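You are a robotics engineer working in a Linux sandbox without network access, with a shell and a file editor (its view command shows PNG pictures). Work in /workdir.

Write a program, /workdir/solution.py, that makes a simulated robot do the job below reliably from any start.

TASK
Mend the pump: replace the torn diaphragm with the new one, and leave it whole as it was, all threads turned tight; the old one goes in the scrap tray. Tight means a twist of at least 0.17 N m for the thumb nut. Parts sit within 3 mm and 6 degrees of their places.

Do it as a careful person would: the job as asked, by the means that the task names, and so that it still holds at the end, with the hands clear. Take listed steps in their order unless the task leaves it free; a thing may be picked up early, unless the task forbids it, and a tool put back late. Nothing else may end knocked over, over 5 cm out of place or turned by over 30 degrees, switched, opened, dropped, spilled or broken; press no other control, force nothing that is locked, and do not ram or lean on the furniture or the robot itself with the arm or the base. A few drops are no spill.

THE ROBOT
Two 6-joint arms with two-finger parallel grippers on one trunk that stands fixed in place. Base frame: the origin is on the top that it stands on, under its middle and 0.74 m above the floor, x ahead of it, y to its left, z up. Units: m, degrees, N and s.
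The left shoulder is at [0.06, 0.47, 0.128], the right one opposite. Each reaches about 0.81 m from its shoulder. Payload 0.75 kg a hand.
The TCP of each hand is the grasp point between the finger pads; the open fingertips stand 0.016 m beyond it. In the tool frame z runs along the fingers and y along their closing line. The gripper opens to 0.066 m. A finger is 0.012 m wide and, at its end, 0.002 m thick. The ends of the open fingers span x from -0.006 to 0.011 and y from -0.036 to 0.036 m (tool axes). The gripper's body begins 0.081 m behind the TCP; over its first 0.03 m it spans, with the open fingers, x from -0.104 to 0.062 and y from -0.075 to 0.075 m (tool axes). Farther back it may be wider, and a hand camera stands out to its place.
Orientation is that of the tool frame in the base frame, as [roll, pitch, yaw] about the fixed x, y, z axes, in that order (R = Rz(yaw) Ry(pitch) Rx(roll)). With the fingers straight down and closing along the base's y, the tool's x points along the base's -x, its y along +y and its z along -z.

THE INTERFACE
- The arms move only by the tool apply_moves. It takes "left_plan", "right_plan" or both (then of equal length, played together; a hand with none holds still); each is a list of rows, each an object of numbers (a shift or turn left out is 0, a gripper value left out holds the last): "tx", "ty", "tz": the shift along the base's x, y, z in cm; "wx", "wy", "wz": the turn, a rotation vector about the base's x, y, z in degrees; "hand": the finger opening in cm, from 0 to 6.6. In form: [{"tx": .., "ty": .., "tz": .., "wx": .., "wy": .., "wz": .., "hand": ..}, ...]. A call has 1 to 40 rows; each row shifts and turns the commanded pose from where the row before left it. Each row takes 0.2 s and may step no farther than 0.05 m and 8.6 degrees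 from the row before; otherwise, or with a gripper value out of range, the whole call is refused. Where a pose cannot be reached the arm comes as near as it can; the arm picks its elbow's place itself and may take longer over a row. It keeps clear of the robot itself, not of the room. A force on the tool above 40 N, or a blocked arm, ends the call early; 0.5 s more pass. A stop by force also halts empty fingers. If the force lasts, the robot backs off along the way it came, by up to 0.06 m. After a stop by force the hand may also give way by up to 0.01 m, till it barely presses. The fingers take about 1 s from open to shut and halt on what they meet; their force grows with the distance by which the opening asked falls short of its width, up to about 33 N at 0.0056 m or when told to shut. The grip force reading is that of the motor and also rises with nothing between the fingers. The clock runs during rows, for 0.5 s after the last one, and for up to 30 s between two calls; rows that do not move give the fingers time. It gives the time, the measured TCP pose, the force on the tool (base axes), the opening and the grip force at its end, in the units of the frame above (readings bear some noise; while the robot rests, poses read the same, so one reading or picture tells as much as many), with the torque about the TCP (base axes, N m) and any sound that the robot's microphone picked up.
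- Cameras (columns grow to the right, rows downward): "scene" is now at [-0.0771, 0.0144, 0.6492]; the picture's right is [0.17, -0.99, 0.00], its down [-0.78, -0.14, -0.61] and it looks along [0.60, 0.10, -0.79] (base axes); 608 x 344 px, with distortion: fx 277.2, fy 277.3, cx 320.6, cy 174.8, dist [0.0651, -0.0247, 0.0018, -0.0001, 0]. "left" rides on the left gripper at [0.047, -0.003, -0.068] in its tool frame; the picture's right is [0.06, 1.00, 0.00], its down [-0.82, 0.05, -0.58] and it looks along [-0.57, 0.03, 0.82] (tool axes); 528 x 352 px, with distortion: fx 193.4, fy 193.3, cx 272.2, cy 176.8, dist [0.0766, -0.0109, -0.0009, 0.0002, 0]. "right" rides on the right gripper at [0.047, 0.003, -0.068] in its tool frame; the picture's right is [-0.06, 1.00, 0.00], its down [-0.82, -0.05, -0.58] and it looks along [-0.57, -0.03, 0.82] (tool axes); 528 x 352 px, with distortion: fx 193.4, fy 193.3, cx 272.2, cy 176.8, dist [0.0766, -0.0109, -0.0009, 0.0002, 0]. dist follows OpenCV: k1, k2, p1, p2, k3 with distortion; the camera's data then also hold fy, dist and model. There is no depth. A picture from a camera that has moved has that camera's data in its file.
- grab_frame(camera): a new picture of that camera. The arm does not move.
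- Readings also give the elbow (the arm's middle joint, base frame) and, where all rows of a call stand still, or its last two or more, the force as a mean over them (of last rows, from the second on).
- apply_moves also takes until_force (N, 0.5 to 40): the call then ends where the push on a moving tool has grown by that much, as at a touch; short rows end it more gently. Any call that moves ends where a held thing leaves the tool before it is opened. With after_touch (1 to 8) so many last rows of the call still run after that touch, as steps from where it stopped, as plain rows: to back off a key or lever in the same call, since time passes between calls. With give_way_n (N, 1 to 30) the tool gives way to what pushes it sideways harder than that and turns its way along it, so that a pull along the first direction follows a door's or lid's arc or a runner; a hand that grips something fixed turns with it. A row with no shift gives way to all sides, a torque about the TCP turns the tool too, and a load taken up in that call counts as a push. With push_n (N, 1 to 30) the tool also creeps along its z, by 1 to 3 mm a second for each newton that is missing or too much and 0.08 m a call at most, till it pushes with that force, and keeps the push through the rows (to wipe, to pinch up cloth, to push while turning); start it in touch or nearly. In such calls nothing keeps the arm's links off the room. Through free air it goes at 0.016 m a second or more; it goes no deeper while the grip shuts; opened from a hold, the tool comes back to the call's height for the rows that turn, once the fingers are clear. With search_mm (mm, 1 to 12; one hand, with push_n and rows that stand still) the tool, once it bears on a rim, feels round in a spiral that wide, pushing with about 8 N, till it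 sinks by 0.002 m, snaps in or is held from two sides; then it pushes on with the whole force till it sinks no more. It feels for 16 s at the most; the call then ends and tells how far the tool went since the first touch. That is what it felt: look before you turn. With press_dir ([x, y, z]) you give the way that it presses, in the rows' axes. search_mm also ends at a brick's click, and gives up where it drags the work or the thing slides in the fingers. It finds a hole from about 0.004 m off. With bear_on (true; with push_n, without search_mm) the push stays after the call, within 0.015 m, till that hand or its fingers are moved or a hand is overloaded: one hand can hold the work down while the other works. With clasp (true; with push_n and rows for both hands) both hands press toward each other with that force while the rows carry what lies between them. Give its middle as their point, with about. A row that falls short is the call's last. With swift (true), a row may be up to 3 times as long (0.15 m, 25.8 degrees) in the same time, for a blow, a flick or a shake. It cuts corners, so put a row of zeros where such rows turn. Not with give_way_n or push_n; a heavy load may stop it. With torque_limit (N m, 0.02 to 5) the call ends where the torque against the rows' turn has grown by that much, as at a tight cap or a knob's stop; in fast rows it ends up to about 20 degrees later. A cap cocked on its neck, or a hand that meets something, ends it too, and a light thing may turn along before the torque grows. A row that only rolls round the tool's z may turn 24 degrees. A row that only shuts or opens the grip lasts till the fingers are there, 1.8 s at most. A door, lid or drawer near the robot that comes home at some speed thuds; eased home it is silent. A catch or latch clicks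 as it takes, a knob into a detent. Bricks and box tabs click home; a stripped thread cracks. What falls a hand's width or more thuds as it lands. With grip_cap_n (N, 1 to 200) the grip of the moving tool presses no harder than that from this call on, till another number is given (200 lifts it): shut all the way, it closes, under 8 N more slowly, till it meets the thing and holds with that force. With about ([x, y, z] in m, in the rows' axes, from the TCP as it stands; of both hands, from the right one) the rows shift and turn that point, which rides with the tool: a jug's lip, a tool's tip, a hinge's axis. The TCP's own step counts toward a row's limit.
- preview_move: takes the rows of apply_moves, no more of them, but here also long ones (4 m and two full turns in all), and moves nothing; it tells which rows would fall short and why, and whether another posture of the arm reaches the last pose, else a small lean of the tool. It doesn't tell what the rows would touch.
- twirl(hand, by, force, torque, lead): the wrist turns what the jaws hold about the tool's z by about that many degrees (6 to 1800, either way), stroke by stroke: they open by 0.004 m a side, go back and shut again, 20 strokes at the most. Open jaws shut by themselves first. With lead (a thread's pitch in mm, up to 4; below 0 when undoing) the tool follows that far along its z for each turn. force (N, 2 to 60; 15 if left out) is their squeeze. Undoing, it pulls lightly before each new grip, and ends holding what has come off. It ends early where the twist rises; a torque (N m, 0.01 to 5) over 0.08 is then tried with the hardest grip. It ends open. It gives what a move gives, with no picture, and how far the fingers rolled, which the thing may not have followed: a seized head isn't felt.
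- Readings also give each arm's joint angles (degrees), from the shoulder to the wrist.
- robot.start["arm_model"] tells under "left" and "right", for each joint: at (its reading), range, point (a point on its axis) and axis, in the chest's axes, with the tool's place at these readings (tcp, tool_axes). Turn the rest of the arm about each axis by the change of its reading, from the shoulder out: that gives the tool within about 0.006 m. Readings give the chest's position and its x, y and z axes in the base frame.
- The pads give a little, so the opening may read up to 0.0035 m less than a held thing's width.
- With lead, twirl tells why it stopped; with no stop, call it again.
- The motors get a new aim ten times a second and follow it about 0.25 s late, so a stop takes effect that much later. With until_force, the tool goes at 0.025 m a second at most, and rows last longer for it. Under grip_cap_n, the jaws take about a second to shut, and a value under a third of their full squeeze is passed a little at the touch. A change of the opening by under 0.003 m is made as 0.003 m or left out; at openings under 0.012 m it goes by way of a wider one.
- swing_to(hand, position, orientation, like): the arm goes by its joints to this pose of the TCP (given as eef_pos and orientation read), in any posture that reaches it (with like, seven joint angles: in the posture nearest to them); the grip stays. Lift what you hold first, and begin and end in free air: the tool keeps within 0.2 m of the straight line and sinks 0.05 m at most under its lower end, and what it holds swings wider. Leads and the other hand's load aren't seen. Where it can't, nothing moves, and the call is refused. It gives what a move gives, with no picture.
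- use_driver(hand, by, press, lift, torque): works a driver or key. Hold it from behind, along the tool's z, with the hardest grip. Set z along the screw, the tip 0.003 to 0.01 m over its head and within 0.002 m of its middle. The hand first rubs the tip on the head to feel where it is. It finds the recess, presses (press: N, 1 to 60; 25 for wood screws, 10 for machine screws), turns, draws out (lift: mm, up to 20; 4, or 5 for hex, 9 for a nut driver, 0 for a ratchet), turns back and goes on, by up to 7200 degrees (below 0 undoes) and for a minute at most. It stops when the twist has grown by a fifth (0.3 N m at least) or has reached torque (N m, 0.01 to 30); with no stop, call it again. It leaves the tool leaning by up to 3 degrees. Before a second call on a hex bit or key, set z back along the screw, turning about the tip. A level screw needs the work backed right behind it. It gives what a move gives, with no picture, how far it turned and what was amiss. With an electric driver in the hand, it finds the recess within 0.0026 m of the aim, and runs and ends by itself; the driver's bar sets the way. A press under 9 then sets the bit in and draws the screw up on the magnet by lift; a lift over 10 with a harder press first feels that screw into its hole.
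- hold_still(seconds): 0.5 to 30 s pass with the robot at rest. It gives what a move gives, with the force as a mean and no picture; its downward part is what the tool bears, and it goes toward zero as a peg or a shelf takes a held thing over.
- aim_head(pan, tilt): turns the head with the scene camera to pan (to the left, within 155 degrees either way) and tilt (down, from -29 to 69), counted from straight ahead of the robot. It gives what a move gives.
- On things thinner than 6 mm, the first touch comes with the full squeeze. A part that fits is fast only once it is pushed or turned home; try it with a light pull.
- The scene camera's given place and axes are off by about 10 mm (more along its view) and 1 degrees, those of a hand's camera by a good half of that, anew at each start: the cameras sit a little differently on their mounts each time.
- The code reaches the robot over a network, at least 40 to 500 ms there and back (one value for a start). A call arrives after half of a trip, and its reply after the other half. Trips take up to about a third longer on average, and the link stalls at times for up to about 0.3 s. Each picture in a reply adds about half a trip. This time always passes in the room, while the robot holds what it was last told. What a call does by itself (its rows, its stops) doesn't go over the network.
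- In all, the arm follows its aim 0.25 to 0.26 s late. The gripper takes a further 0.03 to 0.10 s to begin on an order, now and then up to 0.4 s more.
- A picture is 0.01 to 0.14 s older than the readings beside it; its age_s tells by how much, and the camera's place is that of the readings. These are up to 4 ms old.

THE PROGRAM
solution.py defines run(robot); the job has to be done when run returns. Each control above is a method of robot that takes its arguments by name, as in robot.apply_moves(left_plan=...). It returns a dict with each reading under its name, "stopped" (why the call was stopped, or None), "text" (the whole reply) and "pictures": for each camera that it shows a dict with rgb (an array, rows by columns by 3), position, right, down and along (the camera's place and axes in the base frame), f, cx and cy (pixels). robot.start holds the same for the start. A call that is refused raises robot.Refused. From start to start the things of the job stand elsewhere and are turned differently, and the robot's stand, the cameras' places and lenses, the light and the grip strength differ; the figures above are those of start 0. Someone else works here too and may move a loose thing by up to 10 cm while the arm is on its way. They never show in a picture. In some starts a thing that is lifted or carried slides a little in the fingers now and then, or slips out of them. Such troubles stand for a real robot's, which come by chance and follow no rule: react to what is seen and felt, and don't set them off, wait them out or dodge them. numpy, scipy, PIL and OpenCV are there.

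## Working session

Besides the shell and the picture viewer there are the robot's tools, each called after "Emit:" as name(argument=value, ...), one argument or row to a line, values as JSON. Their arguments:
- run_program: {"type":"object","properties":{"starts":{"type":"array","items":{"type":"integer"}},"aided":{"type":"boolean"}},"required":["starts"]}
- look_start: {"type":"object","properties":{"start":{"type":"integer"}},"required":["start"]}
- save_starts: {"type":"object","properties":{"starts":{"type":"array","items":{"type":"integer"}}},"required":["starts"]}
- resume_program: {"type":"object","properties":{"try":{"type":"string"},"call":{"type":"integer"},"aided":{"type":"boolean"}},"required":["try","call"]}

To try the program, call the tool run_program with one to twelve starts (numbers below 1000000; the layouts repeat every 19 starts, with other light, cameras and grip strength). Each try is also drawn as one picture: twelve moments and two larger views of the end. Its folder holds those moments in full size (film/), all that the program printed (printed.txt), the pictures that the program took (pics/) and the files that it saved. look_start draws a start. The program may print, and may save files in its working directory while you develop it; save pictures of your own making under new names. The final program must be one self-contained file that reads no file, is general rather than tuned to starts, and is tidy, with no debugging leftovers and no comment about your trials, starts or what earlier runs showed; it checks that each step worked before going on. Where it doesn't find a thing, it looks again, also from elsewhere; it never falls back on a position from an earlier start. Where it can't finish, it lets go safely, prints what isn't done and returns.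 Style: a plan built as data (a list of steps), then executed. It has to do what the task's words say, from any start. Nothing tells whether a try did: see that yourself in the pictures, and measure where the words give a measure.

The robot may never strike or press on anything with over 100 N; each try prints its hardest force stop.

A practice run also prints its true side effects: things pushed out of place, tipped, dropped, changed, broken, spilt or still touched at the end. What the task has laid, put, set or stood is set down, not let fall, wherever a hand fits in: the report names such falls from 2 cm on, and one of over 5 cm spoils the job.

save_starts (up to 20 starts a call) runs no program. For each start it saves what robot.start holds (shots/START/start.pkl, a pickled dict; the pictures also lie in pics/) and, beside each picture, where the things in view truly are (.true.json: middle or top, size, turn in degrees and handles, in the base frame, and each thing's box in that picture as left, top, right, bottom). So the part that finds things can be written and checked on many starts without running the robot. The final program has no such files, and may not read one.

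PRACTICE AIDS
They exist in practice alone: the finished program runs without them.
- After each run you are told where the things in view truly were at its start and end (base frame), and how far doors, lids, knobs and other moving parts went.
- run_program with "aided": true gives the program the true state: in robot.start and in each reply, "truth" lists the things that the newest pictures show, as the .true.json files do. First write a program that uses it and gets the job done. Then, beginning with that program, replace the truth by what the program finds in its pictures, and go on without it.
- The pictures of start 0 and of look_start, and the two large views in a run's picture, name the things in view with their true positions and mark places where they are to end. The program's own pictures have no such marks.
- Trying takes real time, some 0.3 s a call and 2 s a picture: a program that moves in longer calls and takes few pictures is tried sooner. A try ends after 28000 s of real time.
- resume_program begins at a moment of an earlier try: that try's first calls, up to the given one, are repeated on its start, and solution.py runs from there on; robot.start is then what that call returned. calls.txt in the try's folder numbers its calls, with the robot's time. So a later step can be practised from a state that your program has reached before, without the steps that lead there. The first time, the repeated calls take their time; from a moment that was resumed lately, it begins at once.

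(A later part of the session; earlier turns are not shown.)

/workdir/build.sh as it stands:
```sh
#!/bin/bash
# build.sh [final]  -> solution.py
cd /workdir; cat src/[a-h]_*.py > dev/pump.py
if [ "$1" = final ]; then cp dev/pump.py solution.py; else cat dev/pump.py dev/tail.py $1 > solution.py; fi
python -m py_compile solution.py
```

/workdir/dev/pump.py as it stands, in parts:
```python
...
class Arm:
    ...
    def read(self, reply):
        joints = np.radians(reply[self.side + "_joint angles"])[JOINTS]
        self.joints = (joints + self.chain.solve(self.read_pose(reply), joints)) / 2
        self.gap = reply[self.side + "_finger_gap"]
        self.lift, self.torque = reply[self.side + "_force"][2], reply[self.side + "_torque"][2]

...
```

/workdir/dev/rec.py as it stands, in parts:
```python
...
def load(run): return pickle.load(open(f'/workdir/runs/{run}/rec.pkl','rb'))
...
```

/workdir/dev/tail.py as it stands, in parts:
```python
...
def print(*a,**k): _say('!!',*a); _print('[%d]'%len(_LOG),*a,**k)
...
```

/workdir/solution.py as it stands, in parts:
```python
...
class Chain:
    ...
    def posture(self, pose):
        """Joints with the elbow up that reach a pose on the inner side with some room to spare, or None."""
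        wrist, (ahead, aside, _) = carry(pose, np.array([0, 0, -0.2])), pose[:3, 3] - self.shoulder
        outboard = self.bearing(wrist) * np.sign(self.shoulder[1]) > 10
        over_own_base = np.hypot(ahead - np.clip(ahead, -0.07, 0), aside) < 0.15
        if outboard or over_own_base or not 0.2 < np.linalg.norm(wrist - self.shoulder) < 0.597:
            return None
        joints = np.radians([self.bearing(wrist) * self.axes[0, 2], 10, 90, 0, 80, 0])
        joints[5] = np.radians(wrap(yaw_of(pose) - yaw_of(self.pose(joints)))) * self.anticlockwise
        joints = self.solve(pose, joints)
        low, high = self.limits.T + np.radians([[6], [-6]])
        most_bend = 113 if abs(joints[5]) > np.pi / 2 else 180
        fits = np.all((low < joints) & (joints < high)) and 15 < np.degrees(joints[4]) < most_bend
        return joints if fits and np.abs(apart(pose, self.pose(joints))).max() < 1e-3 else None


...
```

```bash
cd /workdir/dev; cat > t59.py <<'P'
import glob,re,pickle,os
for d in sorted(glob.glob('/workdir/runs/0[2-5]*')):
    if not os.path.exists(d+'/printed.txt'): continue
    T=open(d+'/printed.txt').read(); M=re.findall(r'\[(\d+)\] ([^:]*): the (head|\w+ diaphragm) slipped',T)
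    if not M or not os.path.exists(d+'/rec.pkl'): continue
    s,L=pickle.load(open(d+'/rec.pkl','rb'))
    for n,step,what in M:
        n=int(n); r=L[n-1][2]; side=[k for k in L[n-1][1] if 'plan' in k][0][:-5]
        after=next((t for a,k,x in L[n:] if a=='grab_frame' for t in x.get('truth') or [] if what in t['name']),None)
        print(os.path.basename(d),step[:28].ljust(28),what.ljust(15),'z %.2f'%r[side+'_eef_pos'][2],after and (after['centre'],after['tilt']),'mended' in T)
P
python t59.py
```

```text
030_start23 put the torn diaphragm in th torn diaphragm  z 0.15 ([0.188, -0.13, 0.104], 0) False
031_start23 put the torn diaphragm in th torn diaphragm  z 0.19 ([0.272, 0.024, 0.006], 0) True
032_start100 put the head back            head            z 0.17 ([0.31, 0.452, 0.014], 0) True
032_start109 put the torn diaphragm in th torn diaphragm  z 0.06 ([0.246, -0.169, 0.006], 0) True
039_start112 lay the head aside           head            z 0.32 ([0.212, -0.077, 0.014], 0) True
040_start112 put the torn diaphragm in th torn diaphragm  z 0.03 ([0.255, -0.308, 0.01], 0) True
040_start112 put the torn diaphragm in th torn diaphragm  z 0.06 ([0.257, -0.308, 0.01], 0) True
040_start112 fit the new diaphragm        new diaphragm   z 0.06 ([0.268, -0.17, 0.006], 0) True
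040_start129 put the torn diaphragm in th torn diaphragm  z 0.14 ([0.242, 0.088, 0.006], 0) True
041_start128 put the torn diaphragm in th torn diaphragm  z 0.06 ([0.167, -0.085, 0.006], 0) True
041_start134 put the torn diaphragm in th torn diaphragm  z 0.17 ([0.152, 0.096, 0.104], 0) True
041_start135 part the head from the torn  head            z 0.17 ([0.152, 0.095, 0.124], 0) True
041_start142 put the torn diaphragm in th torn diaphragm  z 0.17 ([0.152, 0.096, 0.104], 0) True
043_start212 put the torn diaphragm in th torn diaphragm  z 0.06 ([0.205, -0.066, 0.006], 0) True
044_start228 fit the new diaphragm        new diaphragm   z 0.06 ([0.221, -0.009, 0.006], 0) True
044_start232 put the torn diaphragm in th torn diaphragm  z 0.08 ([0.135, 0.111, 0.01], 0) True
044_start308 fit the new diaphragm        new diaphragm   z 0.06 ([-0.147, -0.269, 0.006], 0) True
047_start412 put the torn diaphragm in th torn diaphragm  z 0.18 ([0.117, 0.06, 0.104], 0) True
047_start413 fit the new diaphragm        new diaphragm   z 0.06 ([0.193, 0.286, 0.006], 0) True
047_start413 put the head back            head            z 0.07 ([0.245, 0.182, 0.014], 0) True
050_start420 put the head back            head            z 0.07 ([0.339, 0.424, 0.014], 0) True
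050_start423 put the torn diaphragm in th torn diaphragm  z 0.18 ([0.199, -0.112, 0.006], 0) True
050_start427 part the head from the torn  head            z 0.19 ([0.152, 0.095, 0.124], 0) True
050_start427 fit the new diaphragm        new diaphragm   z 0.15 ([0.242, 0.161, 0.006], 0) True
050_start428 part the head from the torn  head            z 0.18 ([0.152, 0.095, 0.124], 0) True
```

```bash
cd /workdir; python - <<'P'
import sys; sys.path.insert(0,'dev'); from ed import sub
sub('e',"np.sign(self.shoulder[1]) > 10","np.sign(self.shoulder[1]) > 25")
sub('e','''"""Joints with the elbow up that reach a pose on the inner side with some room to spare, or None."""''','''"""Joints with the elbow up that reach a pose with room to spare and without swinging outward, or None."""''')
P
./build.sh final; cp solution.py dev/final_051.py; awk 'length>120' solution.py; wc -l solution.py; grep -n "truth\|open(\|pickle\|_say\|TODO\|print(" solution.py
python - <<'P'
import ast,re,collections
s=open('/workdir/solution.py').read(); t=ast.parse(s)
names=collections.Counter(re.findall(r'\w+',s))
for n in ast.walk(t):
    if isinstance(n,(ast.FunctionDef,ast.ClassDef)) and names[n.name]<2: print('unused',n.name)
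    if isinstance(n,ast.Name) and isinstance(n.ctx,ast.Store) and names[n.id]<2: print('unused',n.id)
    if isinstance(n,ast.alias) and names[n.asname or n.name]<2: print('unused',n.name)
P
```

```text
1916 solution.py
1844:        print(f"The {nut.name} is tight at {best:.2f} N m.")
1902:            print(f"{step.words}: {trouble}")
1914:            print("Not done:", "; ".join(left.words for left in plan[index:]))
1916:    print("The pump is mended.")
```

Emit:
run_program(
  starts=[500,501,502,503,504,505,506,507,508,509,510,511],
)

```text
start 500: the program ran to its end; ended at 1199 s after 733 calls; force stops 0; side effects: none; picture: runs/051_start500/film.png
truly, at the start (base frame, m): new diaphragm middle [0.114, -0.035, 0.006], turned 14.0 degrees; valve head middle [0.152, 0.095, 0.124], turned 45.0 degrees; thumb nut middle [0.152, 0.069, 0.146], turned 45.0 degrees; thumb nut middle [0.152, 0.122, 0.146], turned 45.0 degrees; torn diaphragm middle [0.152, 0.095, 0.104], turned 45.0 degrees; mend scrap top [0.263, 0.371, 0.004], turned 71.0 degrees; scrap tray middle [0.263, 0.371, 0.015], turned 71.0 degrees
truly, at the end (base frame, m): new diaphragm middle [0.152, 0.095, 0.104], turned -135.0 degrees; valve head middle [0.153, 0.096, 0.124], turned 45.0 degrees; thumb nut middle [0.152, 0.069, 0.147], turned -16.0 degrees; thumb nut middle [0.152, 0.122, 0.147], turned -47.0 degrees; torn diaphragm middle [0.265, 0.368, 0.01], turned 70.0 degrees; mend scrap top [0.263, 0.371, 0.004], turned 71.0 degrees; scrap tray middle [0.263, 0.371, 0.015], turned 71.0 degrees
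fit the new diaphragm: the new diaphragm does not lie as it did
The first nut is tight at 0.27 N m.
The second nut is tight at 0.26 N m.
The pump is mended.

start 501: the program ran to its end; ended at 1305 s after 809 calls; force stops 0; side effects: none; picture: runs/051_start501/film.png
truly, at the start (base frame, m): new diaphragm middle [0.295, -0.285, 0.006], turned 62.0 degrees; valve head middle [0.09, -0.075, 0.124], turned 90.0 degrees; thumb nut middle [0.109, -0.093, 0.146], turned 90.0 degrees; thumb nut middle [0.072, -0.056, 0.146], turned 90.0 degrees; torn diaphragm middle [0.09, -0.075, 0.104], turned 90.0 degrees; mend scrap top [0.13, 0.137, 0.004], turned 78.0 degrees
truly, at the end (base frame, m): new diaphragm middle [0.09, -0.074, 0.104], turned 90.0 degrees; valve head middle [0.089, -0.074, 0.124], turned 90.0 degrees; thumb nut middle [0.108, -0.093, 0.147], turned 3.0 degrees; thumb nut middle [0.071, -0.056, 0.147], turned 92.0 degrees; torn diaphragm middle [0.136, 0.135, 0.01], turned 78.0 degrees; mend scrap top [0.13, 0.137, 0.004], turned 78.0 degrees
take the second nut off: the second nut slipped out of the fingers
The first nut is tight at 0.25 N m.
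The second nut is tight at 0.25 N m.
The pump is mended.

start 502: the program ran to its end; ended at 1217 s after 740 calls; force stops 0; side effects: none; picture: runs/051_start502/film.png
truly, at the start (base frame, m): new diaphragm middle [0.004, 0.13, 0.006], turned -78.0 degrees; valve head middle [0.131, 0.046, 0.124], turned -135.0 degrees; thumb nut middle [0.131, 0.072, 0.146], turned -135.0 degrees; thumb nut middle [0.131, 0.02, 0.146], turned -135.0 degrees; torn diaphragm middle [0.131, 0.046, 0.104], turned -135.0 degrees; mend scrap top [0.051, -0.17, 0.004], turned -160.0 degrees; repair leaflet middle [0.509, 0.125, 0.133], turned -118.0 degrees; scrap tray middle [0.051, -0.17, 0.015], turned -160.0 degrees
truly, at the end (base frame, m): new diaphragm middle [0.131, 0.045, 0.104], turned 45.0 degrees; valve head middle [0.131, 0.045, 0.124], turned -135.0 degrees; thumb nut middle [0.131, 0.072, 0.147], turned 134.0 degrees; thumb nut middle [0.131, 0.02, 0.147], turned 97.0 degrees; torn diaphragm middle [0.053, -0.17, 0.01], turned 19.0 degrees; mend scrap top [0.051, -0.17, 0.004], turned -160.0 degrees
put the head back: the head does not sit well in the fingers
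The first nut is tight at 0.26 N m.
The second nut is tight at 0.26 N m.
The pump is mended.

start 503: the program ran to its end; ended at 1432 s after 861 calls; force stops 0; side effects: none; picture: runs/051_start503/film.png
truly, at the start (base frame, m): new diaphragm middle [0.234, 0.174, 0.006], turned -29.0 degrees; valve head middle [0.152, 0.095, 0.124], turned 45.0 degrees; thumb nut middle [0.152, 0.069, 0.146], turned 45.0 degrees; thumb nut middle [0.152, 0.122, 0.146], turned 45.0 degrees; torn diaphragm middle [0.152, 0.095, 0.104], turned 45.0 degrees; mend scrap top [0.303, 0.307, 0.004], turned 30.0 degrees; scrap tray middle [0.303, 0.307, 0.015], turned 30.0 degrees
truly, at the end (base frame, m): new diaphragm middle [0.152, 0.096, 0.104], turned -135.0 degrees; valve head middle [0.152, 0.095, 0.124], turned 45.0 degrees; thumb nut middle [0.152, 0.069, 0.147], turned 93.0 degrees; thumb nut middle [0.152, 0.122, 0.147], turned 160.0 degrees; torn diaphragm middle [0.302, 0.306, 0.01], turned 30.0 degrees; mend scrap top [0.303, 0.307, 0.004], turned 30.0 degrees; scrap tray middle [0.303, 0.307, 0.015], turned 30.0 degrees
take the first nut off: the first nut slipped out of the fingers
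put the head back: the head slipped out of the fingers
put the second nut on and run it down: the second nut slipped out of the fingers
The first nut is tight at 0.25 N m.
The second nut is tight at 0.29 N m.
The pump is mended.

start 504: the program ran to its end; ended at 1340 s after 834 calls; force stops 0; side effects: none; picture: runs/051_start504/film.png
truly, at the start (base frame, m): new diaphragm middle [0.192, -0.14, 0.006], turned -63.0 degrees; valve head middle [0.152, 0.095, 0.124], turned 45.0 degrees; thumb nut middle [0.152, 0.069, 0.146], turned 45.0 degrees; thumb nut middle [0.152, 0.122, 0.146], turned 45.0 degrees; torn diaphragm middle [0.152, 0.095, 0.104], turned 45.0 degrees; mend scrap top [0.351, 0.267, 0.004], turned 18.0 degrees; scrap tray middle [0.351, 0.267, 0.015], turned 18.0 degrees
truly, at the end (base frame, m): new diaphragm middle [0.151, 0.096, 0.104], turned -135.0 degrees; valve head middle [0.152, 0.095, 0.124], turned 45.0 degrees; thumb nut middle [0.152, 0.069, 0.147], turned -19.0 degrees; thumb nut middle [0.152, 0.122, 0.147], turned -47.0 degrees; torn diaphragm middle [0.351, 0.265, 0.01], turned 18.0 degrees; mend scrap top [0.351, 0.267, 0.004], turned 18.0 degrees; scrap tray middle [0.351, 0.267, 0.015], turned 18.0 degrees
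fit the new diaphragm: the new diaphragm does not lie as it did
put the head back: the head does not go down to its seat
The first nut is tight at 0.27 N m.
The second nut is tight at 0.26 N m.
The pump is mended.

start 505: the program ran to its end; ended at 1328 s after 713 calls; force stops 0; side effects: none; picture: runs/051_start505/film.png
truly, at the start (base frame, m): new diaphragm middle [0.08, -0.207, 0.006], turned -69.0 degrees; valve head middle [0.117, 0.06, 0.124], turned 45.0 degrees; thumb nut middle [0.117, 0.034, 0.146], turned 45.0 degrees; thumb nut middle [0.117, 0.086, 0.146], turned 45.0 degrees; torn diaphragm middle [0.117, 0.06, 0.104], turned 45.0 degrees; mend scrap top [0.322, 0.09, 0.004], turned 34.0 degrees; scrap tray middle [0.322, 0.09, 0.015], turned 34.0 degrees
truly, at the end (base frame, m): new diaphragm middle [0.117, 0.059, 0.104], turned -135.0 degrees; valve head middle [0.116, 0.059, 0.124], turned 45.0 degrees; thumb nut middle [0.117, 0.034, 0.147], turned -36.0 degrees; thumb nut middle [0.117, 0.086, 0.147], turned -42.0 degrees; torn diaphragm middle [0.322, 0.089, 0.01], turned 35.0 degrees; mend scrap top [0.322, 0.09, 0.004], turned 34.0 degrees
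The first nut is tight at 0.25 N m.
The second nut is tight at 0.29 N m.
The pump is mended.

start 506: the program ran to its end; ended at 1211 s after 678 calls; force stops 0; side effects: none; picture: runs/051_start506/film.png
truly, at the start (base frame, m): new diaphragm middle [0.1, -0.087, 0.006], turned 55.0 degrees; valve head middle [0.117, 0.06, 0.124], turned 45.0 degrees; thumb nut middle [0.117, 0.034, 0.146], turned 45.0 degrees; thumb nut middle [0.117, 0.086, 0.146], turned 45.0 degrees; torn diaphragm middle [0.117, 0.06, 0.104], turned 45.0 degrees; mend scrap top [0.354, 0.168, 0.004], turned 22.0 degrees; scrap tray middle [0.354, 0.168, 0.015], turned 22.0 degrees
truly, at the end (base frame, m): new diaphragm middle [0.117, 0.06, 0.104], turned 45.0 degrees; valve head middle [0.116, 0.061, 0.124], turned 45.0 degrees; thumb nut middle [0.117, 0.034, 0.147], turned -13.0 degrees; thumb nut middle [0.117, 0.086, 0.147], turned -47.0 degrees; torn diaphragm middle [0.354, 0.167, 0.01], turned 22.0 degrees; mend scrap top [0.354, 0.168, 0.004], turned 22.0 degrees
The first nut is tight at 0.26 N m.
The second nut is tight at 0.27 N m.
The pump is mended.

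start 507: the program ran to its end; ended at 1274 s after 702 calls; force stops 0; side effects: none; picture: runs/051_start507/film.png
truly, at the start (base frame, m): new diaphragm middle [0.121, -0.243, 0.006], turned -147.0 degrees; valve head middle [0.117, 0.06, 0.124], turned 45.0 degrees; thumb nut middle [0.117, 0.034, 0.146], turned 45.0 degrees; thumb nut middle [0.117, 0.086, 0.146], turned 45.0 degrees; torn diaphragm middle [0.117, 0.06, 0.104], turned 45.0 degrees; mend scrap top [0.191, 0.243, 0.004], turned 50.0 degrees; scrap tray middle [0.191, 0.243, 0.015], turned 50.0 degrees
truly, at the end (base frame, m): new diaphragm middle [0.117, 0.061, 0.104], turned -135.0 degrees; valve head middle [0.117, 0.06, 0.124], turned 45.0 degrees; thumb nut middle [0.117, 0.034, 0.147], turned -6.0 degrees; thumb nut middle [0.117, 0.086, 0.147], turned 137.0 degrees; torn diaphragm middle [0.191, 0.243, 0.01], turned 52.0 degrees; mend scrap top [0.191, 0.243, 0.004], turned 50.0 degrees; scrap tray middle [0.191, 0.243, 0.015], turned 50.0 degrees
The first nut is tight at 0.27 N m.
The second nut is tight at 0.28 N m.
The pump is mended.

start 508: the program ran to its end; ended at 1358 s after 742 calls; force stops 0; side effects: none; picture: runs/051_start508/film.png
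truly, at the start (base frame, m): new diaphragm middle [0.194, 0.287, 0.006], turned 51.0 degrees; valve head middle [0.131, 0.046, 0.124], turned -135.0 degrees; thumb nut middle [0.131, 0.072, 0.146], turned -135.0 degrees; thumb nut middle [0.131, 0.02, 0.146], turned -135.0 degrees; torn diaphragm middle [0.131, 0.046, 0.104], turned -135.0 degrees; mend scrap top [0.046, -0.192, 0.004], turned -158.0 degrees; repair leaflet middle [0.435, 0.112, 0.133], turned -139.0 degrees
truly, at the end (base frame, m): new diaphragm middle [0.131, 0.045, 0.104], turned 45.0 degrees; valve head middle [0.131, 0.045, 0.124], turned -135.0 degrees; thumb nut middle [0.131, 0.072, 0.147], turned -173.0 degrees; thumb nut middle [0.131, 0.02, 0.147], turned 96.0 degrees; torn diaphragm middle [0.048, -0.191, 0.01], turned 24.0 degrees; mend scrap top [0.046, -0.192, 0.004], turned -158.0 degrees
The first nut is tight at 0.26 N m.
The second nut is tight at 0.28 N m.
The pump is mended.

start 509: the program ran to its end; ended at 1349 s after 721 calls; force stops 0; side effects: none; picture: runs/051_start509/film.png
truly, at the start (base frame, m): new diaphragm middle [0.112, -0.061, 0.006], turned -49.0 degrees; valve head middle [0.117, 0.06, 0.124], turned 45.0 degrees; thumb nut middle [0.117, 0.034, 0.146], turned 45.0 degrees; thumb nut middle [0.117, 0.086, 0.146], turned 45.0 degrees; torn diaphragm middle [0.117, 0.06, 0.104], turned 45.0 degrees; mend scrap top [0.363, 0.161, 0.004], turned 41.0 degrees; scrap tray middle [0.363, 0.161, 0.015], turned 41.0 degrees
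truly, at the end (base frame, m): new diaphragm middle [0.117, 0.061, 0.104], turned -135.0 degrees; valve head middle [0.116, 0.061, 0.124], turned 45.0 degrees; thumb nut middle [0.117, 0.034, 0.147], turned 51.0 degrees; thumb nut middle [0.117, 0.086, 0.147], turned -52.0 degrees; torn diaphragm middle [0.362, 0.16, 0.01], turned 40.0 degrees; mend scrap top [0.363, 0.161, 0.004], turned 41.0 degrees
put the first nut on and run it down: the first nut does not lie as it did
The first nut is tight at 0.30 N m.
The second nut is tight at 0.26 N m.
The pump is mended.

start 510: the program ran to its end; ended at 1204 s after 713 calls; force stops 0; side effects: none; picture: runs/051_start510/film.png
truly, at the start (base frame, m): new diaphragm middle [0.276, -0.174, 0.006], turned 122.0 degrees; valve head middle [0.09, -0.075, 0.124], turned 90.0 degrees; thumb nut middle [0.108, -0.094, 0.146], turned 90.0 degrees; thumb nut middle [0.071, -0.057, 0.146], turned 90.0 degrees; torn diaphragm middle [0.09, -0.075, 0.104], turned 90.0 degrees; mend scrap top [0.136, 0.101, 0.004], turned 91.0 degrees
truly, at the end (base frame, m): new diaphragm middle [0.091, -0.075, 0.104], turned 90.0 degrees; valve head middle [0.09, -0.074, 0.124], turned 90.0 degrees; thumb nut middle [0.108, -0.094, 0.147], turned 63.0 degrees; thumb nut middle [0.071, -0.057, 0.147], turned -28.0 degrees; torn diaphragm middle [0.141, 0.108, 0.01], turned 93.0 degrees; mend scrap top [0.136, 0.102, 0.004], turned 91.0 degrees
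The first nut is tight at 0.25 N m.
The second nut is tight at 0.28 N m.
The pump is mended.

start 511: the program ran to its end; ended at 1127 s after 652 calls; force stops 0; side effects: none; picture: runs/051_start511/film.png
truly, at the start (base frame, m): new diaphragm middle [0.159, -0.031, 0.006], turned -47.0 degrees; valve head middle [0.36, -0.075, 0.124], turned -90.0 degrees; thumb nut middle [0.342, -0.056, 0.146], turned -90.0 degrees; thumb nut middle [0.379, -0.093, 0.146], turned -90.0 degrees; torn diaphragm middle [0.36, -0.075, 0.104], turned -90.0 degrees; mend scrap top [0.254, -0.308, 0.004], turned -110.0 degrees; scrap tray middle [0.254, -0.308, 0.015], turned -110.0 degrees; spare switch box middle [0.51, 0.693, 0.016], turned -92.0 degrees; spare switch box middle [0.598, 0.693, 0.016], turned -90.0 degrees; spare switch box middle [0.51, 0.759, 0.016], turned -86.0 degrees; spare switch box middle [0.598, 0.759, 0.016], turned -94.0 degrees
truly, at the end (base frame, m): new diaphragm middle [0.36, -0.075, 0.104], turned -90.0 degrees; valve head middle [0.36, -0.075, 0.124], turned -90.0 degrees; thumb nut middle [0.342, -0.056, 0.147], turned -171.0 degrees; thumb nut middle [0.379, -0.093, 0.147], turned -179.0 degrees; torn diaphragm middle [0.256, -0.306, 0.01], turned -22.0 degrees; mend scrap top [0.254, -0.308, 0.004], turned -110.0 degrees; scrap tray middle [0.254, -0.308, 0.015], turned -110.0 degrees
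The first nut is tight at 0.25 N m.
The second nut is tight at 0.25 N m.
The pump is mended.
```

```bash
cd /workdir && cmp solution.py dev/final_051.py && wc -l solution.py && ls runs | tail -20
```

```text
1916 solution.py
050_start423
050_start424
050_start425
050_start426
050_start427
050_start428
050_start429
050_start430
051_start500
051_start501
051_start502
051_start503
051_start504
051_start505
051_start506
051_start507
051_start508
051_start509
051_start510
051_start511
```

Emit:
run_program(
  starts=[512,513,514,515,516,517,518,519,520,521,522,523],
  aided=false,
)

```text
start 512: the program ran to its end; ended at 1252 s after 752 calls; force stops 0; side effects: none; picture: runs/052_start512/film.png
truly, at the start (base frame, m): new diaphragm middle [0.233, -0.119, 0.006], turned -122.0 degrees; valve head middle [0.117, 0.06, 0.124], turned 45.0 degrees; thumb nut middle [0.117, 0.034, 0.146], turned 45.0 degrees; thumb nut middle [0.117, 0.086, 0.146], turned 45.0 degrees; torn diaphragm middle [0.117, 0.06, 0.104], turned 45.0 degrees; mend scrap top [0.383, 0.136, 0.004], turned 68.0 degrees; scrap tray middle [0.383, 0.136, 0.015], turned 68.0 degrees
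truly, at the end (base frame, m): new diaphragm middle [0.117, 0.06, 0.104], turned -135.0 degrees; valve head middle [0.117, 0.061, 0.124], turned 45.0 degrees; thumb nut middle [0.117, 0.034, 0.147], turned -48.0 degrees; thumb nut middle [0.117, 0.086, 0.147], turned -44.0 degrees; torn diaphragm middle [0.384, 0.136, 0.01], turned 66.0 degrees; mend scrap top [0.383, 0.136, 0.004], turned 68.0 degrees
put the head back: the head does not sit well in the fingers
The first nut is tight at 0.31 N m.
The second nut is tight at 0.29 N m.
The pump is mended.

start 513: the program ran to its end; ended at 1866 s after 799 calls; force stops 0; side effects: mend torn was dropped, not set down; picture: runs/052_start513/film.png
truly, at the start (base frame, m): new diaphragm middle [0.237, -0.078, 0.006], turned 163.0 degrees; valve head middle [0.152, 0.095, 0.124], turned 45.0 degrees; thumb nut middle [0.152, 0.069, 0.146], turned 45.0 degrees; thumb nut middle [0.152, 0.122, 0.146], turned 45.0 degrees; torn diaphragm middle [0.152, 0.095, 0.104], turned 45.0 degrees; mend scrap top [0.401, 0.158, 0.004], turned 76.0 degrees; scrap tray middle [0.401, 0.158, 0.015], turned 76.0 degrees
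truly, at the end (base frame, m): new diaphragm middle [0.237, -0.078, 0.006], turned 163.0 degrees
put the torn diaphragm in the scrap tray: the torn diaphragm slipped out of the fingers
put the torn diaphragm in the scrap tray: the torn diaphragm is not to be seen
put the torn diaphragm in the scrap tray: the torn diaphragm is not to be seen
put the torn diaphragm in the scrap tray: the torn diaphragm is not to be seen
put the torn diaphragm in the scrap tray: the torn diaphragm is not to be seen
put the torn diaphragm in the scrap tray: the torn diaphragm is not to be seen
put the torn diaphragm in the scrap tray: the torn diaphragm is not to be seen
put the torn diaphragm in the scrap tray: the torn diaphragm is not to be seen
put the torn diaphragm in the scrap tray: the torn diaphragm is not to be seen
Not done: put the torn diaphragm in the scrap tray; fit the new diaphragm; put the head back; put the first nut on and run it down; put the second nut on and run it down; tighten the first nut; tighten the second nut; take the hands clear

start 514: the program ran to its end; ended at 1471 s after 716 calls; force stops 0; side effects: none; picture: runs/052_start514/film.png
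truly, at the start (base frame, m): new diaphragm middle [0.266, -0.128, 0.006], turned -29.0 degrees; valve head middle [0.152, 0.095, 0.124], turned 45.0 degrees; thumb nut middle [0.152, 0.069, 0.146], turned 45.0 degrees; thumb nut middle [0.152, 0.122, 0.146], turned 45.0 degrees; torn diaphragm middle [0.152, 0.095, 0.104], turned 45.0 degrees; mend scrap top [0.18, 0.277, 0.004], turned 15.0 degrees; scrap tray middle [0.18, 0.277, 0.015], turned 15.0 degrees
truly, at the end (base frame, m): new diaphragm middle [0.152, 0.096, 0.104], turned -135.0 degrees; valve head middle [0.152, 0.096, 0.124], turned 45.0 degrees; thumb nut middle [0.152, 0.069, 0.147], turned -49.0 degrees; thumb nut middle [0.152, 0.122, 0.147], turned -67.0 degrees; torn diaphragm middle [0.177, 0.274, 0.01], turned 16.0 degrees; mend scrap top [0.18, 0.277, 0.004], turned 15.0 degrees; scrap tray middle [0.18, 0.277, 0.015], turned 15.0 degrees
The first nut is tight at 0.27 N m.
The second nut is tight at 0.25 N m.
The pump is mended.

start 515: the program ran to its end; ended at 1319 s after 766 calls; force stops 0; side effects: none; picture: runs/052_start515/film.png
truly, at the start (base frame, m): new diaphragm middle [0.284, -0.072, 0.006], turned 11.0 degrees; valve head middle [0.152, 0.095, 0.124], turned 45.0 degrees; thumb nut middle [0.152, 0.069, 0.146], turned 45.0 degrees; thumb nut middle [0.152, 0.122, 0.146], turned 45.0 degrees; torn diaphragm middle [0.152, 0.095, 0.104], turned 45.0 degrees; mend scrap top [0.365, 0.251, 0.004], turned 26.0 degrees; scrap tray middle [0.365, 0.251, 0.015], turned 26.0 degrees
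truly, at the end (base frame, m): new diaphragm middle [0.152, 0.096, 0.104], turned -135.0 degrees; valve head middle [0.152, 0.095, 0.124], turned 45.0 degrees; thumb nut middle [0.152, 0.069, 0.147], turned -56.0 degrees; thumb nut middle [0.152, 0.122, 0.147], turned -16.0 degrees; torn diaphragm middle [0.364, 0.252, 0.01], turned 28.0 degrees; mend scrap top [0.365, 0.251, 0.004], turned 26.0 degrees; scrap tray middle [0.365, 0.251, 0.015], turned 26.0 degrees
The first nut is tight at 0.28 N m.
The second nut is tight at 0.26 N m.
The pump is mended.

start 516: the program ran to its end; ended at 1369 s after 789 calls; force stops 0; side effects: none; picture: runs/052_start516/film.png
truly, at the start (base frame, m): new diaphragm middle [0.104, 0.146, 0.006], turned 156.0 degrees; valve head middle [0.131, 0.046, 0.124], turned -135.0 degrees; thumb nut middle [0.131, 0.072, 0.146], turned -135.0 degrees; thumb nut middle [0.131, 0.02, 0.146], turned -135.0 degrees; torn diaphragm middle [0.131, 0.046, 0.104], turned -135.0 degrees; mend scrap top [0.084, -0.127, 0.004], turned -164.0 degrees; repair leaflet middle [0.441, 0.163, 0.133], turned -149.0 degrees
truly, at the end (base frame, m): new diaphragm middle [0.13, 0.046, 0.104], turned 45.0 degrees; valve head middle [0.131, 0.047, 0.124], turned -135.0 degrees; thumb nut middle [0.131, 0.072, 0.147], turned 137.0 degrees; thumb nut middle [0.131, 0.02, 0.147], turned 142.0 degrees; torn diaphragm middle [0.088, -0.127, 0.01], turned -73.0 degrees; mend scrap top [0.084, -0.127, 0.004], turned -164.0 degrees; repair leaflet middle [0.441, 0.163, 0.133], turned -149.0 degrees
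put the head back: the head does not go down to its seat
The first nut is tight at 0.28 N m.
The second nut is tight at 0.28 N m.
The pump is mended.

start 517: the simulator could not run this start; take another

start 518: the program ran to its end; ended at 1323 s after 799 calls; force stops 0; side effects: none; picture: runs/052_start518/film.png
truly, at the start (base frame, m): new diaphragm middle [0.061, 0.242, 0.006], turned -70.0 degrees; valve head middle [0.131, 0.046, 0.124], turned -135.0 degrees; thumb nut middle [0.131, 0.072, 0.146], turned -135.0 degrees; thumb nut middle [0.131, 0.02, 0.146], turned -135.0 degrees; torn diaphragm middle [0.131, 0.046, 0.104], turned -135.0 degrees; mend scrap top [0.06, -0.184, 0.004], turned -103.0 degrees; repair leaflet middle [0.432, 0.177, 0.133], turned -137.0 degrees
truly, at the end (base frame, m): new diaphragm middle [0.131, 0.047, 0.104], turned -135.0 degrees; valve head middle [0.131, 0.045, 0.124], turned -135.0 degrees; thumb nut middle [0.131, 0.072, 0.147], turned -125.0 degrees; thumb nut middle [0.131, 0.02, 0.147], turned 94.0 degrees; torn diaphragm middle [0.06, -0.18, 0.01], turned 167.0 degrees; mend scrap top [0.06, -0.183, 0.004], turned -103.0 degrees; repair leaflet middle [0.432, 0.177, 0.133], turned -137.0 degrees
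The first nut is tight at 0.27 N m.
The second nut is tight at 0.28 N m.
The pump is mended.

start 519: the program ran to its end; ended at 1132 s after 660 calls; force stops 0; side effects: none; picture: runs/052_start519/film.png
truly, at the start (base frame, m): new diaphragm middle [0.114, -0.035, 0.006], turned 14.0 degrees; valve head middle [0.152, 0.095, 0.124], turned 45.0 degrees; thumb nut middle [0.152, 0.069, 0.146], turned 45.0 degrees; thumb nut middle [0.152, 0.122, 0.146], turned 45.0 degrees; torn diaphragm middle [0.152, 0.095, 0.104], turned 45.0 degrees; mend scrap top [0.263, 0.371, 0.004], turned 71.0 degrees; scrap tray middle [0.263, 0.371, 0.015], turned 71.0 degrees
truly, at the end (base frame, m): new diaphragm middle [0.152, 0.096, 0.104], turned 45.0 degrees; valve head middle [0.152, 0.095, 0.124], turned 45.0 degrees; thumb nut middle [0.152, 0.069, 0.147], turned -32.0 degrees; thumb nut middle [0.152, 0.122, 0.147], turned -78.0 degrees; torn diaphragm middle [0.262, 0.367, 0.01], turned 70.0 degrees; mend scrap top [0.263, 0.371, 0.004], turned 71.0 degrees; scrap tray middle [0.263, 0.371, 0.015], turned 71.0 degrees
The first nut is tight at 0.25 N m.
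The second nut is tight at 0.30 N m.
The pump is mended.

start 520: the program ran to its end; ended at 1212 s after 730 calls; force stops 0; side effects: none; picture: runs/052_start520/film.png
truly, at the start (base frame, m): new diaphragm middle [0.295, -0.285, 0.006], turned 62.0 degrees; valve head middle [0.09, -0.075, 0.124], turned 90.0 degrees; thumb nut middle [0.109, -0.093, 0.146], turned 90.0 degrees; thumb nut middle [0.072, -0.056, 0.146], turned 90.0 degrees; torn diaphragm middle [0.09, -0.075, 0.104], turned 90.0 degrees; mend scrap top [0.13, 0.137, 0.004], turned 78.0 degrees
truly, at the end (base frame, m): new diaphragm middle [0.09, -0.075, 0.104], turned 90.0 degrees; valve head middle [0.09, -0.074, 0.124], turned 90.0 degrees; thumb nut middle [0.108, -0.094, 0.147], turned 5.0 degrees; thumb nut middle [0.071, -0.057, 0.147], turned 4.0 degrees; torn diaphragm middle [0.132, 0.133, 0.01], turned 78.0 degrees; mend scrap top [0.13, 0.137, 0.004], turned 78.0 degrees
The first nut is tight at 0.25 N m.
The second nut is tight at 0.27 N m.
The pump is mended.

start 521: the program ran to its end; ended at 1136 s after 663 calls; force stops 0; side effects: none; picture: runs/052_start521/film.png
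truly, at the start (base frame, m): new diaphragm middle [0.004, 0.13, 0.006], turned -78.0 degrees; valve head middle [0.131, 0.046, 0.124], turned -135.0 degrees; thumb nut middle [0.131, 0.072, 0.146], turned -135.0 degrees; thumb nut middle [0.131, 0.02, 0.146], turned -135.0 degrees; torn diaphragm middle [0.131, 0.046, 0.104], turned -135.0 degrees; mend scrap top [0.051, -0.17, 0.004], turned -160.0 degrees; repair leaflet middle [0.509, 0.125, 0.133], turned -118.0 degrees
truly, at the end (base frame, m): new diaphragm middle [0.131, 0.045, 0.104], turned 45.0 degrees; valve head middle [0.131, 0.045, 0.124], turned -135.0 degrees; thumb nut middle [0.131, 0.072, 0.147], turned 140.0 degrees; thumb nut middle [0.131, 0.02, 0.147], turned 139.0 degrees; torn diaphragm middle [0.057, -0.173, 0.01], turned -71.0 degrees; mend scrap top [0.051, -0.17, 0.004], turned -160.0 degrees
The first nut is tight at 0.25 N m.
The second nut is tight at 0.27 N m.
The pump is mended.

start 522: the program ran to its end; ended at 1159 s after 707 calls; force stops 0; side effects: none; picture: runs/052_start522/film.png
truly, at the start (base frame, m): new diaphragm middle [0.234, 0.174, 0.006], turned -29.0 degrees; valve head middle [0.152, 0.095, 0.124], turned 45.0 degrees; thumb nut middle [0.152, 0.069, 0.146], turned 45.0 degrees; thumb nut middle [0.152, 0.122, 0.146], turned 45.0 degrees; torn diaphragm middle [0.152, 0.095, 0.104], turned 45.0 degrees; mend scrap top [0.303, 0.307, 0.004], turned 30.0 degrees; scrap tray middle [0.303, 0.307, 0.015], turned 30.0 degrees
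truly, at the end (base frame, m): new diaphragm middle [0.152, 0.095, 0.104], turned -135.0 degrees; valve head middle [0.152, 0.094, 0.124], turned 45.0 degrees; thumb nut middle [0.152, 0.069, 0.147], turned -66.0 degrees; thumb nut middle [0.152, 0.122, 0.147], turned -58.0 degrees; torn diaphragm middle [0.306, 0.303, 0.01], turned 29.0 degrees; mend scrap top [0.303, 0.307, 0.004], turned 30.0 degrees; scrap tray middle [0.303, 0.307, 0.015], turned 30.0 degrees
The first nut is tight at 0.27 N m.
The second nut is tight at 0.26 N m.
The pump is mended.

start 523: the program ran to its end; ended at 1303 s after 717 calls; force stops 0; side effects: none; picture: runs/052_start523/film.png
truly, at the start (base frame, m): new diaphragm middle [0.192, -0.14, 0.006], turned -63.0 degrees; valve head middle [0.152, 0.095, 0.124], turned 45.0 degrees; thumb nut middle [0.152, 0.069, 0.146], turned 45.0 degrees; thumb nut middle [0.152, 0.122, 0.146], turned 45.0 degrees; torn diaphragm middle [0.152, 0.095, 0.104], turned 45.0 degrees; mend scrap top [0.351, 0.267, 0.004], turned 18.0 degrees; scrap tray middle [0.351, 0.267, 0.015], turned 18.0 degrees
truly, at the end (base frame, m): new diaphragm middle [0.152, 0.095, 0.104], turned -135.0 degrees; valve head middle [0.152, 0.096, 0.124], turned 45.0 degrees; thumb nut middle [0.152, 0.069, 0.147], turned -17.0 degrees; thumb nut middle [0.152, 0.122, 0.147], turned -8.0 degrees; torn diaphragm middle [0.348, 0.266, 0.01], turned 18.0 degrees; mend scrap top [0.351, 0.267, 0.004], turned 18.0 degrees; scrap tray middle [0.351, 0.267, 0.015], turned 18.0 degrees
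The first nut is tight at 0.25 N m.
The second nut is tight at 0.29 N m.
The pump is mended.
```

View /workdir/runs/052_start513/film.png

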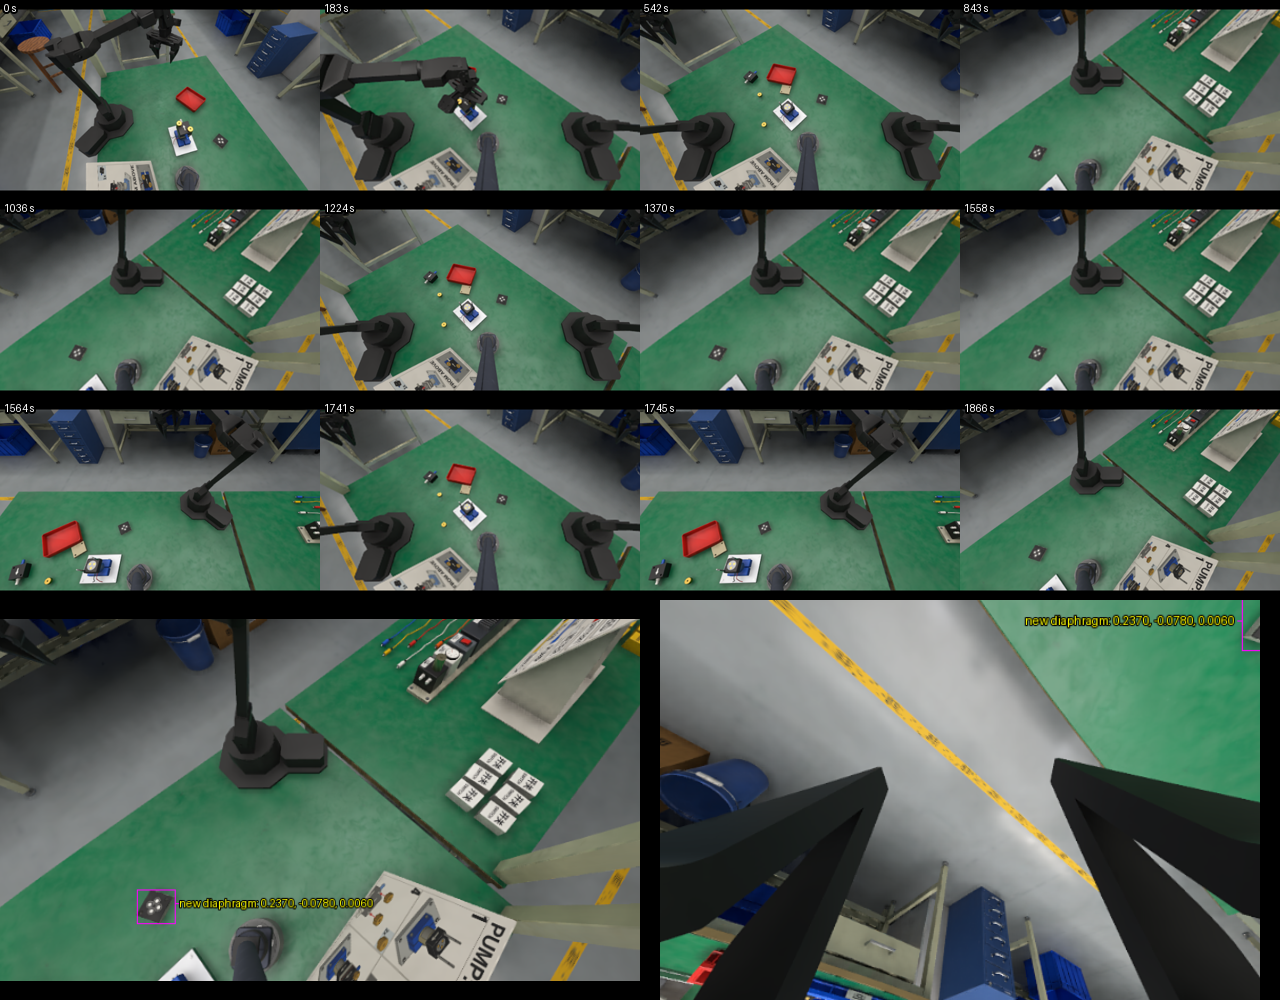

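```bash
cd /workdir && ls runs/052_start513 && cat runs/052_start513/printed.txt && ls runs/052_start513/pics | wc -l && ls runs/052_start513/film && wc -l runs/052_start513/calls.txt && wc -l src/*.py && cat build.sh
```

```text
calls.txt
film
film.png
pics
printed.txt
solution.py
put the torn diaphragm in the scrap tray: the torn diaphragm slipped out of the fingers
put the torn diaphragm in the scrap tray: the torn diaphragm is not to be seen
put the torn diaphragm in the scrap tray: the torn diaphragm is not to be seen
put the torn diaphragm in the scrap tray: the torn diaphragm is not to be seen
put the torn diaphragm in the scrap tray: the torn diaphragm is not to be seen
put the torn diaphragm in the scrap tray: the torn diaphragm is not to be seen
put the torn diaphragm in the scrap tray: the torn diaphragm is not to be seen
put the torn diaphragm in the scrap tray: the torn diaphragm is not to be seen
put the torn diaphragm in the scrap tray: the torn diaphragm is not to be seen
Not done: put the torn diaphragm in the scrap tray; fit the new diaphragm; put the head back; put the first nut on and run it down; put the second nut on and run it down; tighten the first nut; tighten the second nut; take the hands clear
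492
00_0s.png
01_183s.png
02_542s.png
03_843s.png
04_1036s.png
05_1224s.png
06_1370s.png
07_1558s.png
08_1564s.png
09_1741s.png
10_1745s.png
11_1866s.png
799 runs/052_start513/calls.txt
  123 src/a_geometry.py
  125 src/b_search.py
  168 src/c_edges.py
  190 src/d_parts.py
  380 src/e_arm.py
  112 src/f_room.py
  766 src/g_job.py
   52 src/h_plan.py
 1916 total
#!/bin/bash
# build.sh [final]  -> solution.py
cd /workdir; cat src/[a-h]_*.py > dev/pump.py
if [ "$1" = final ]; then cp dev/pump.py solution.py; else cat dev/pump.py dev/tail.py $1 > solution.py; fi
python -m py_compile solution.py
```

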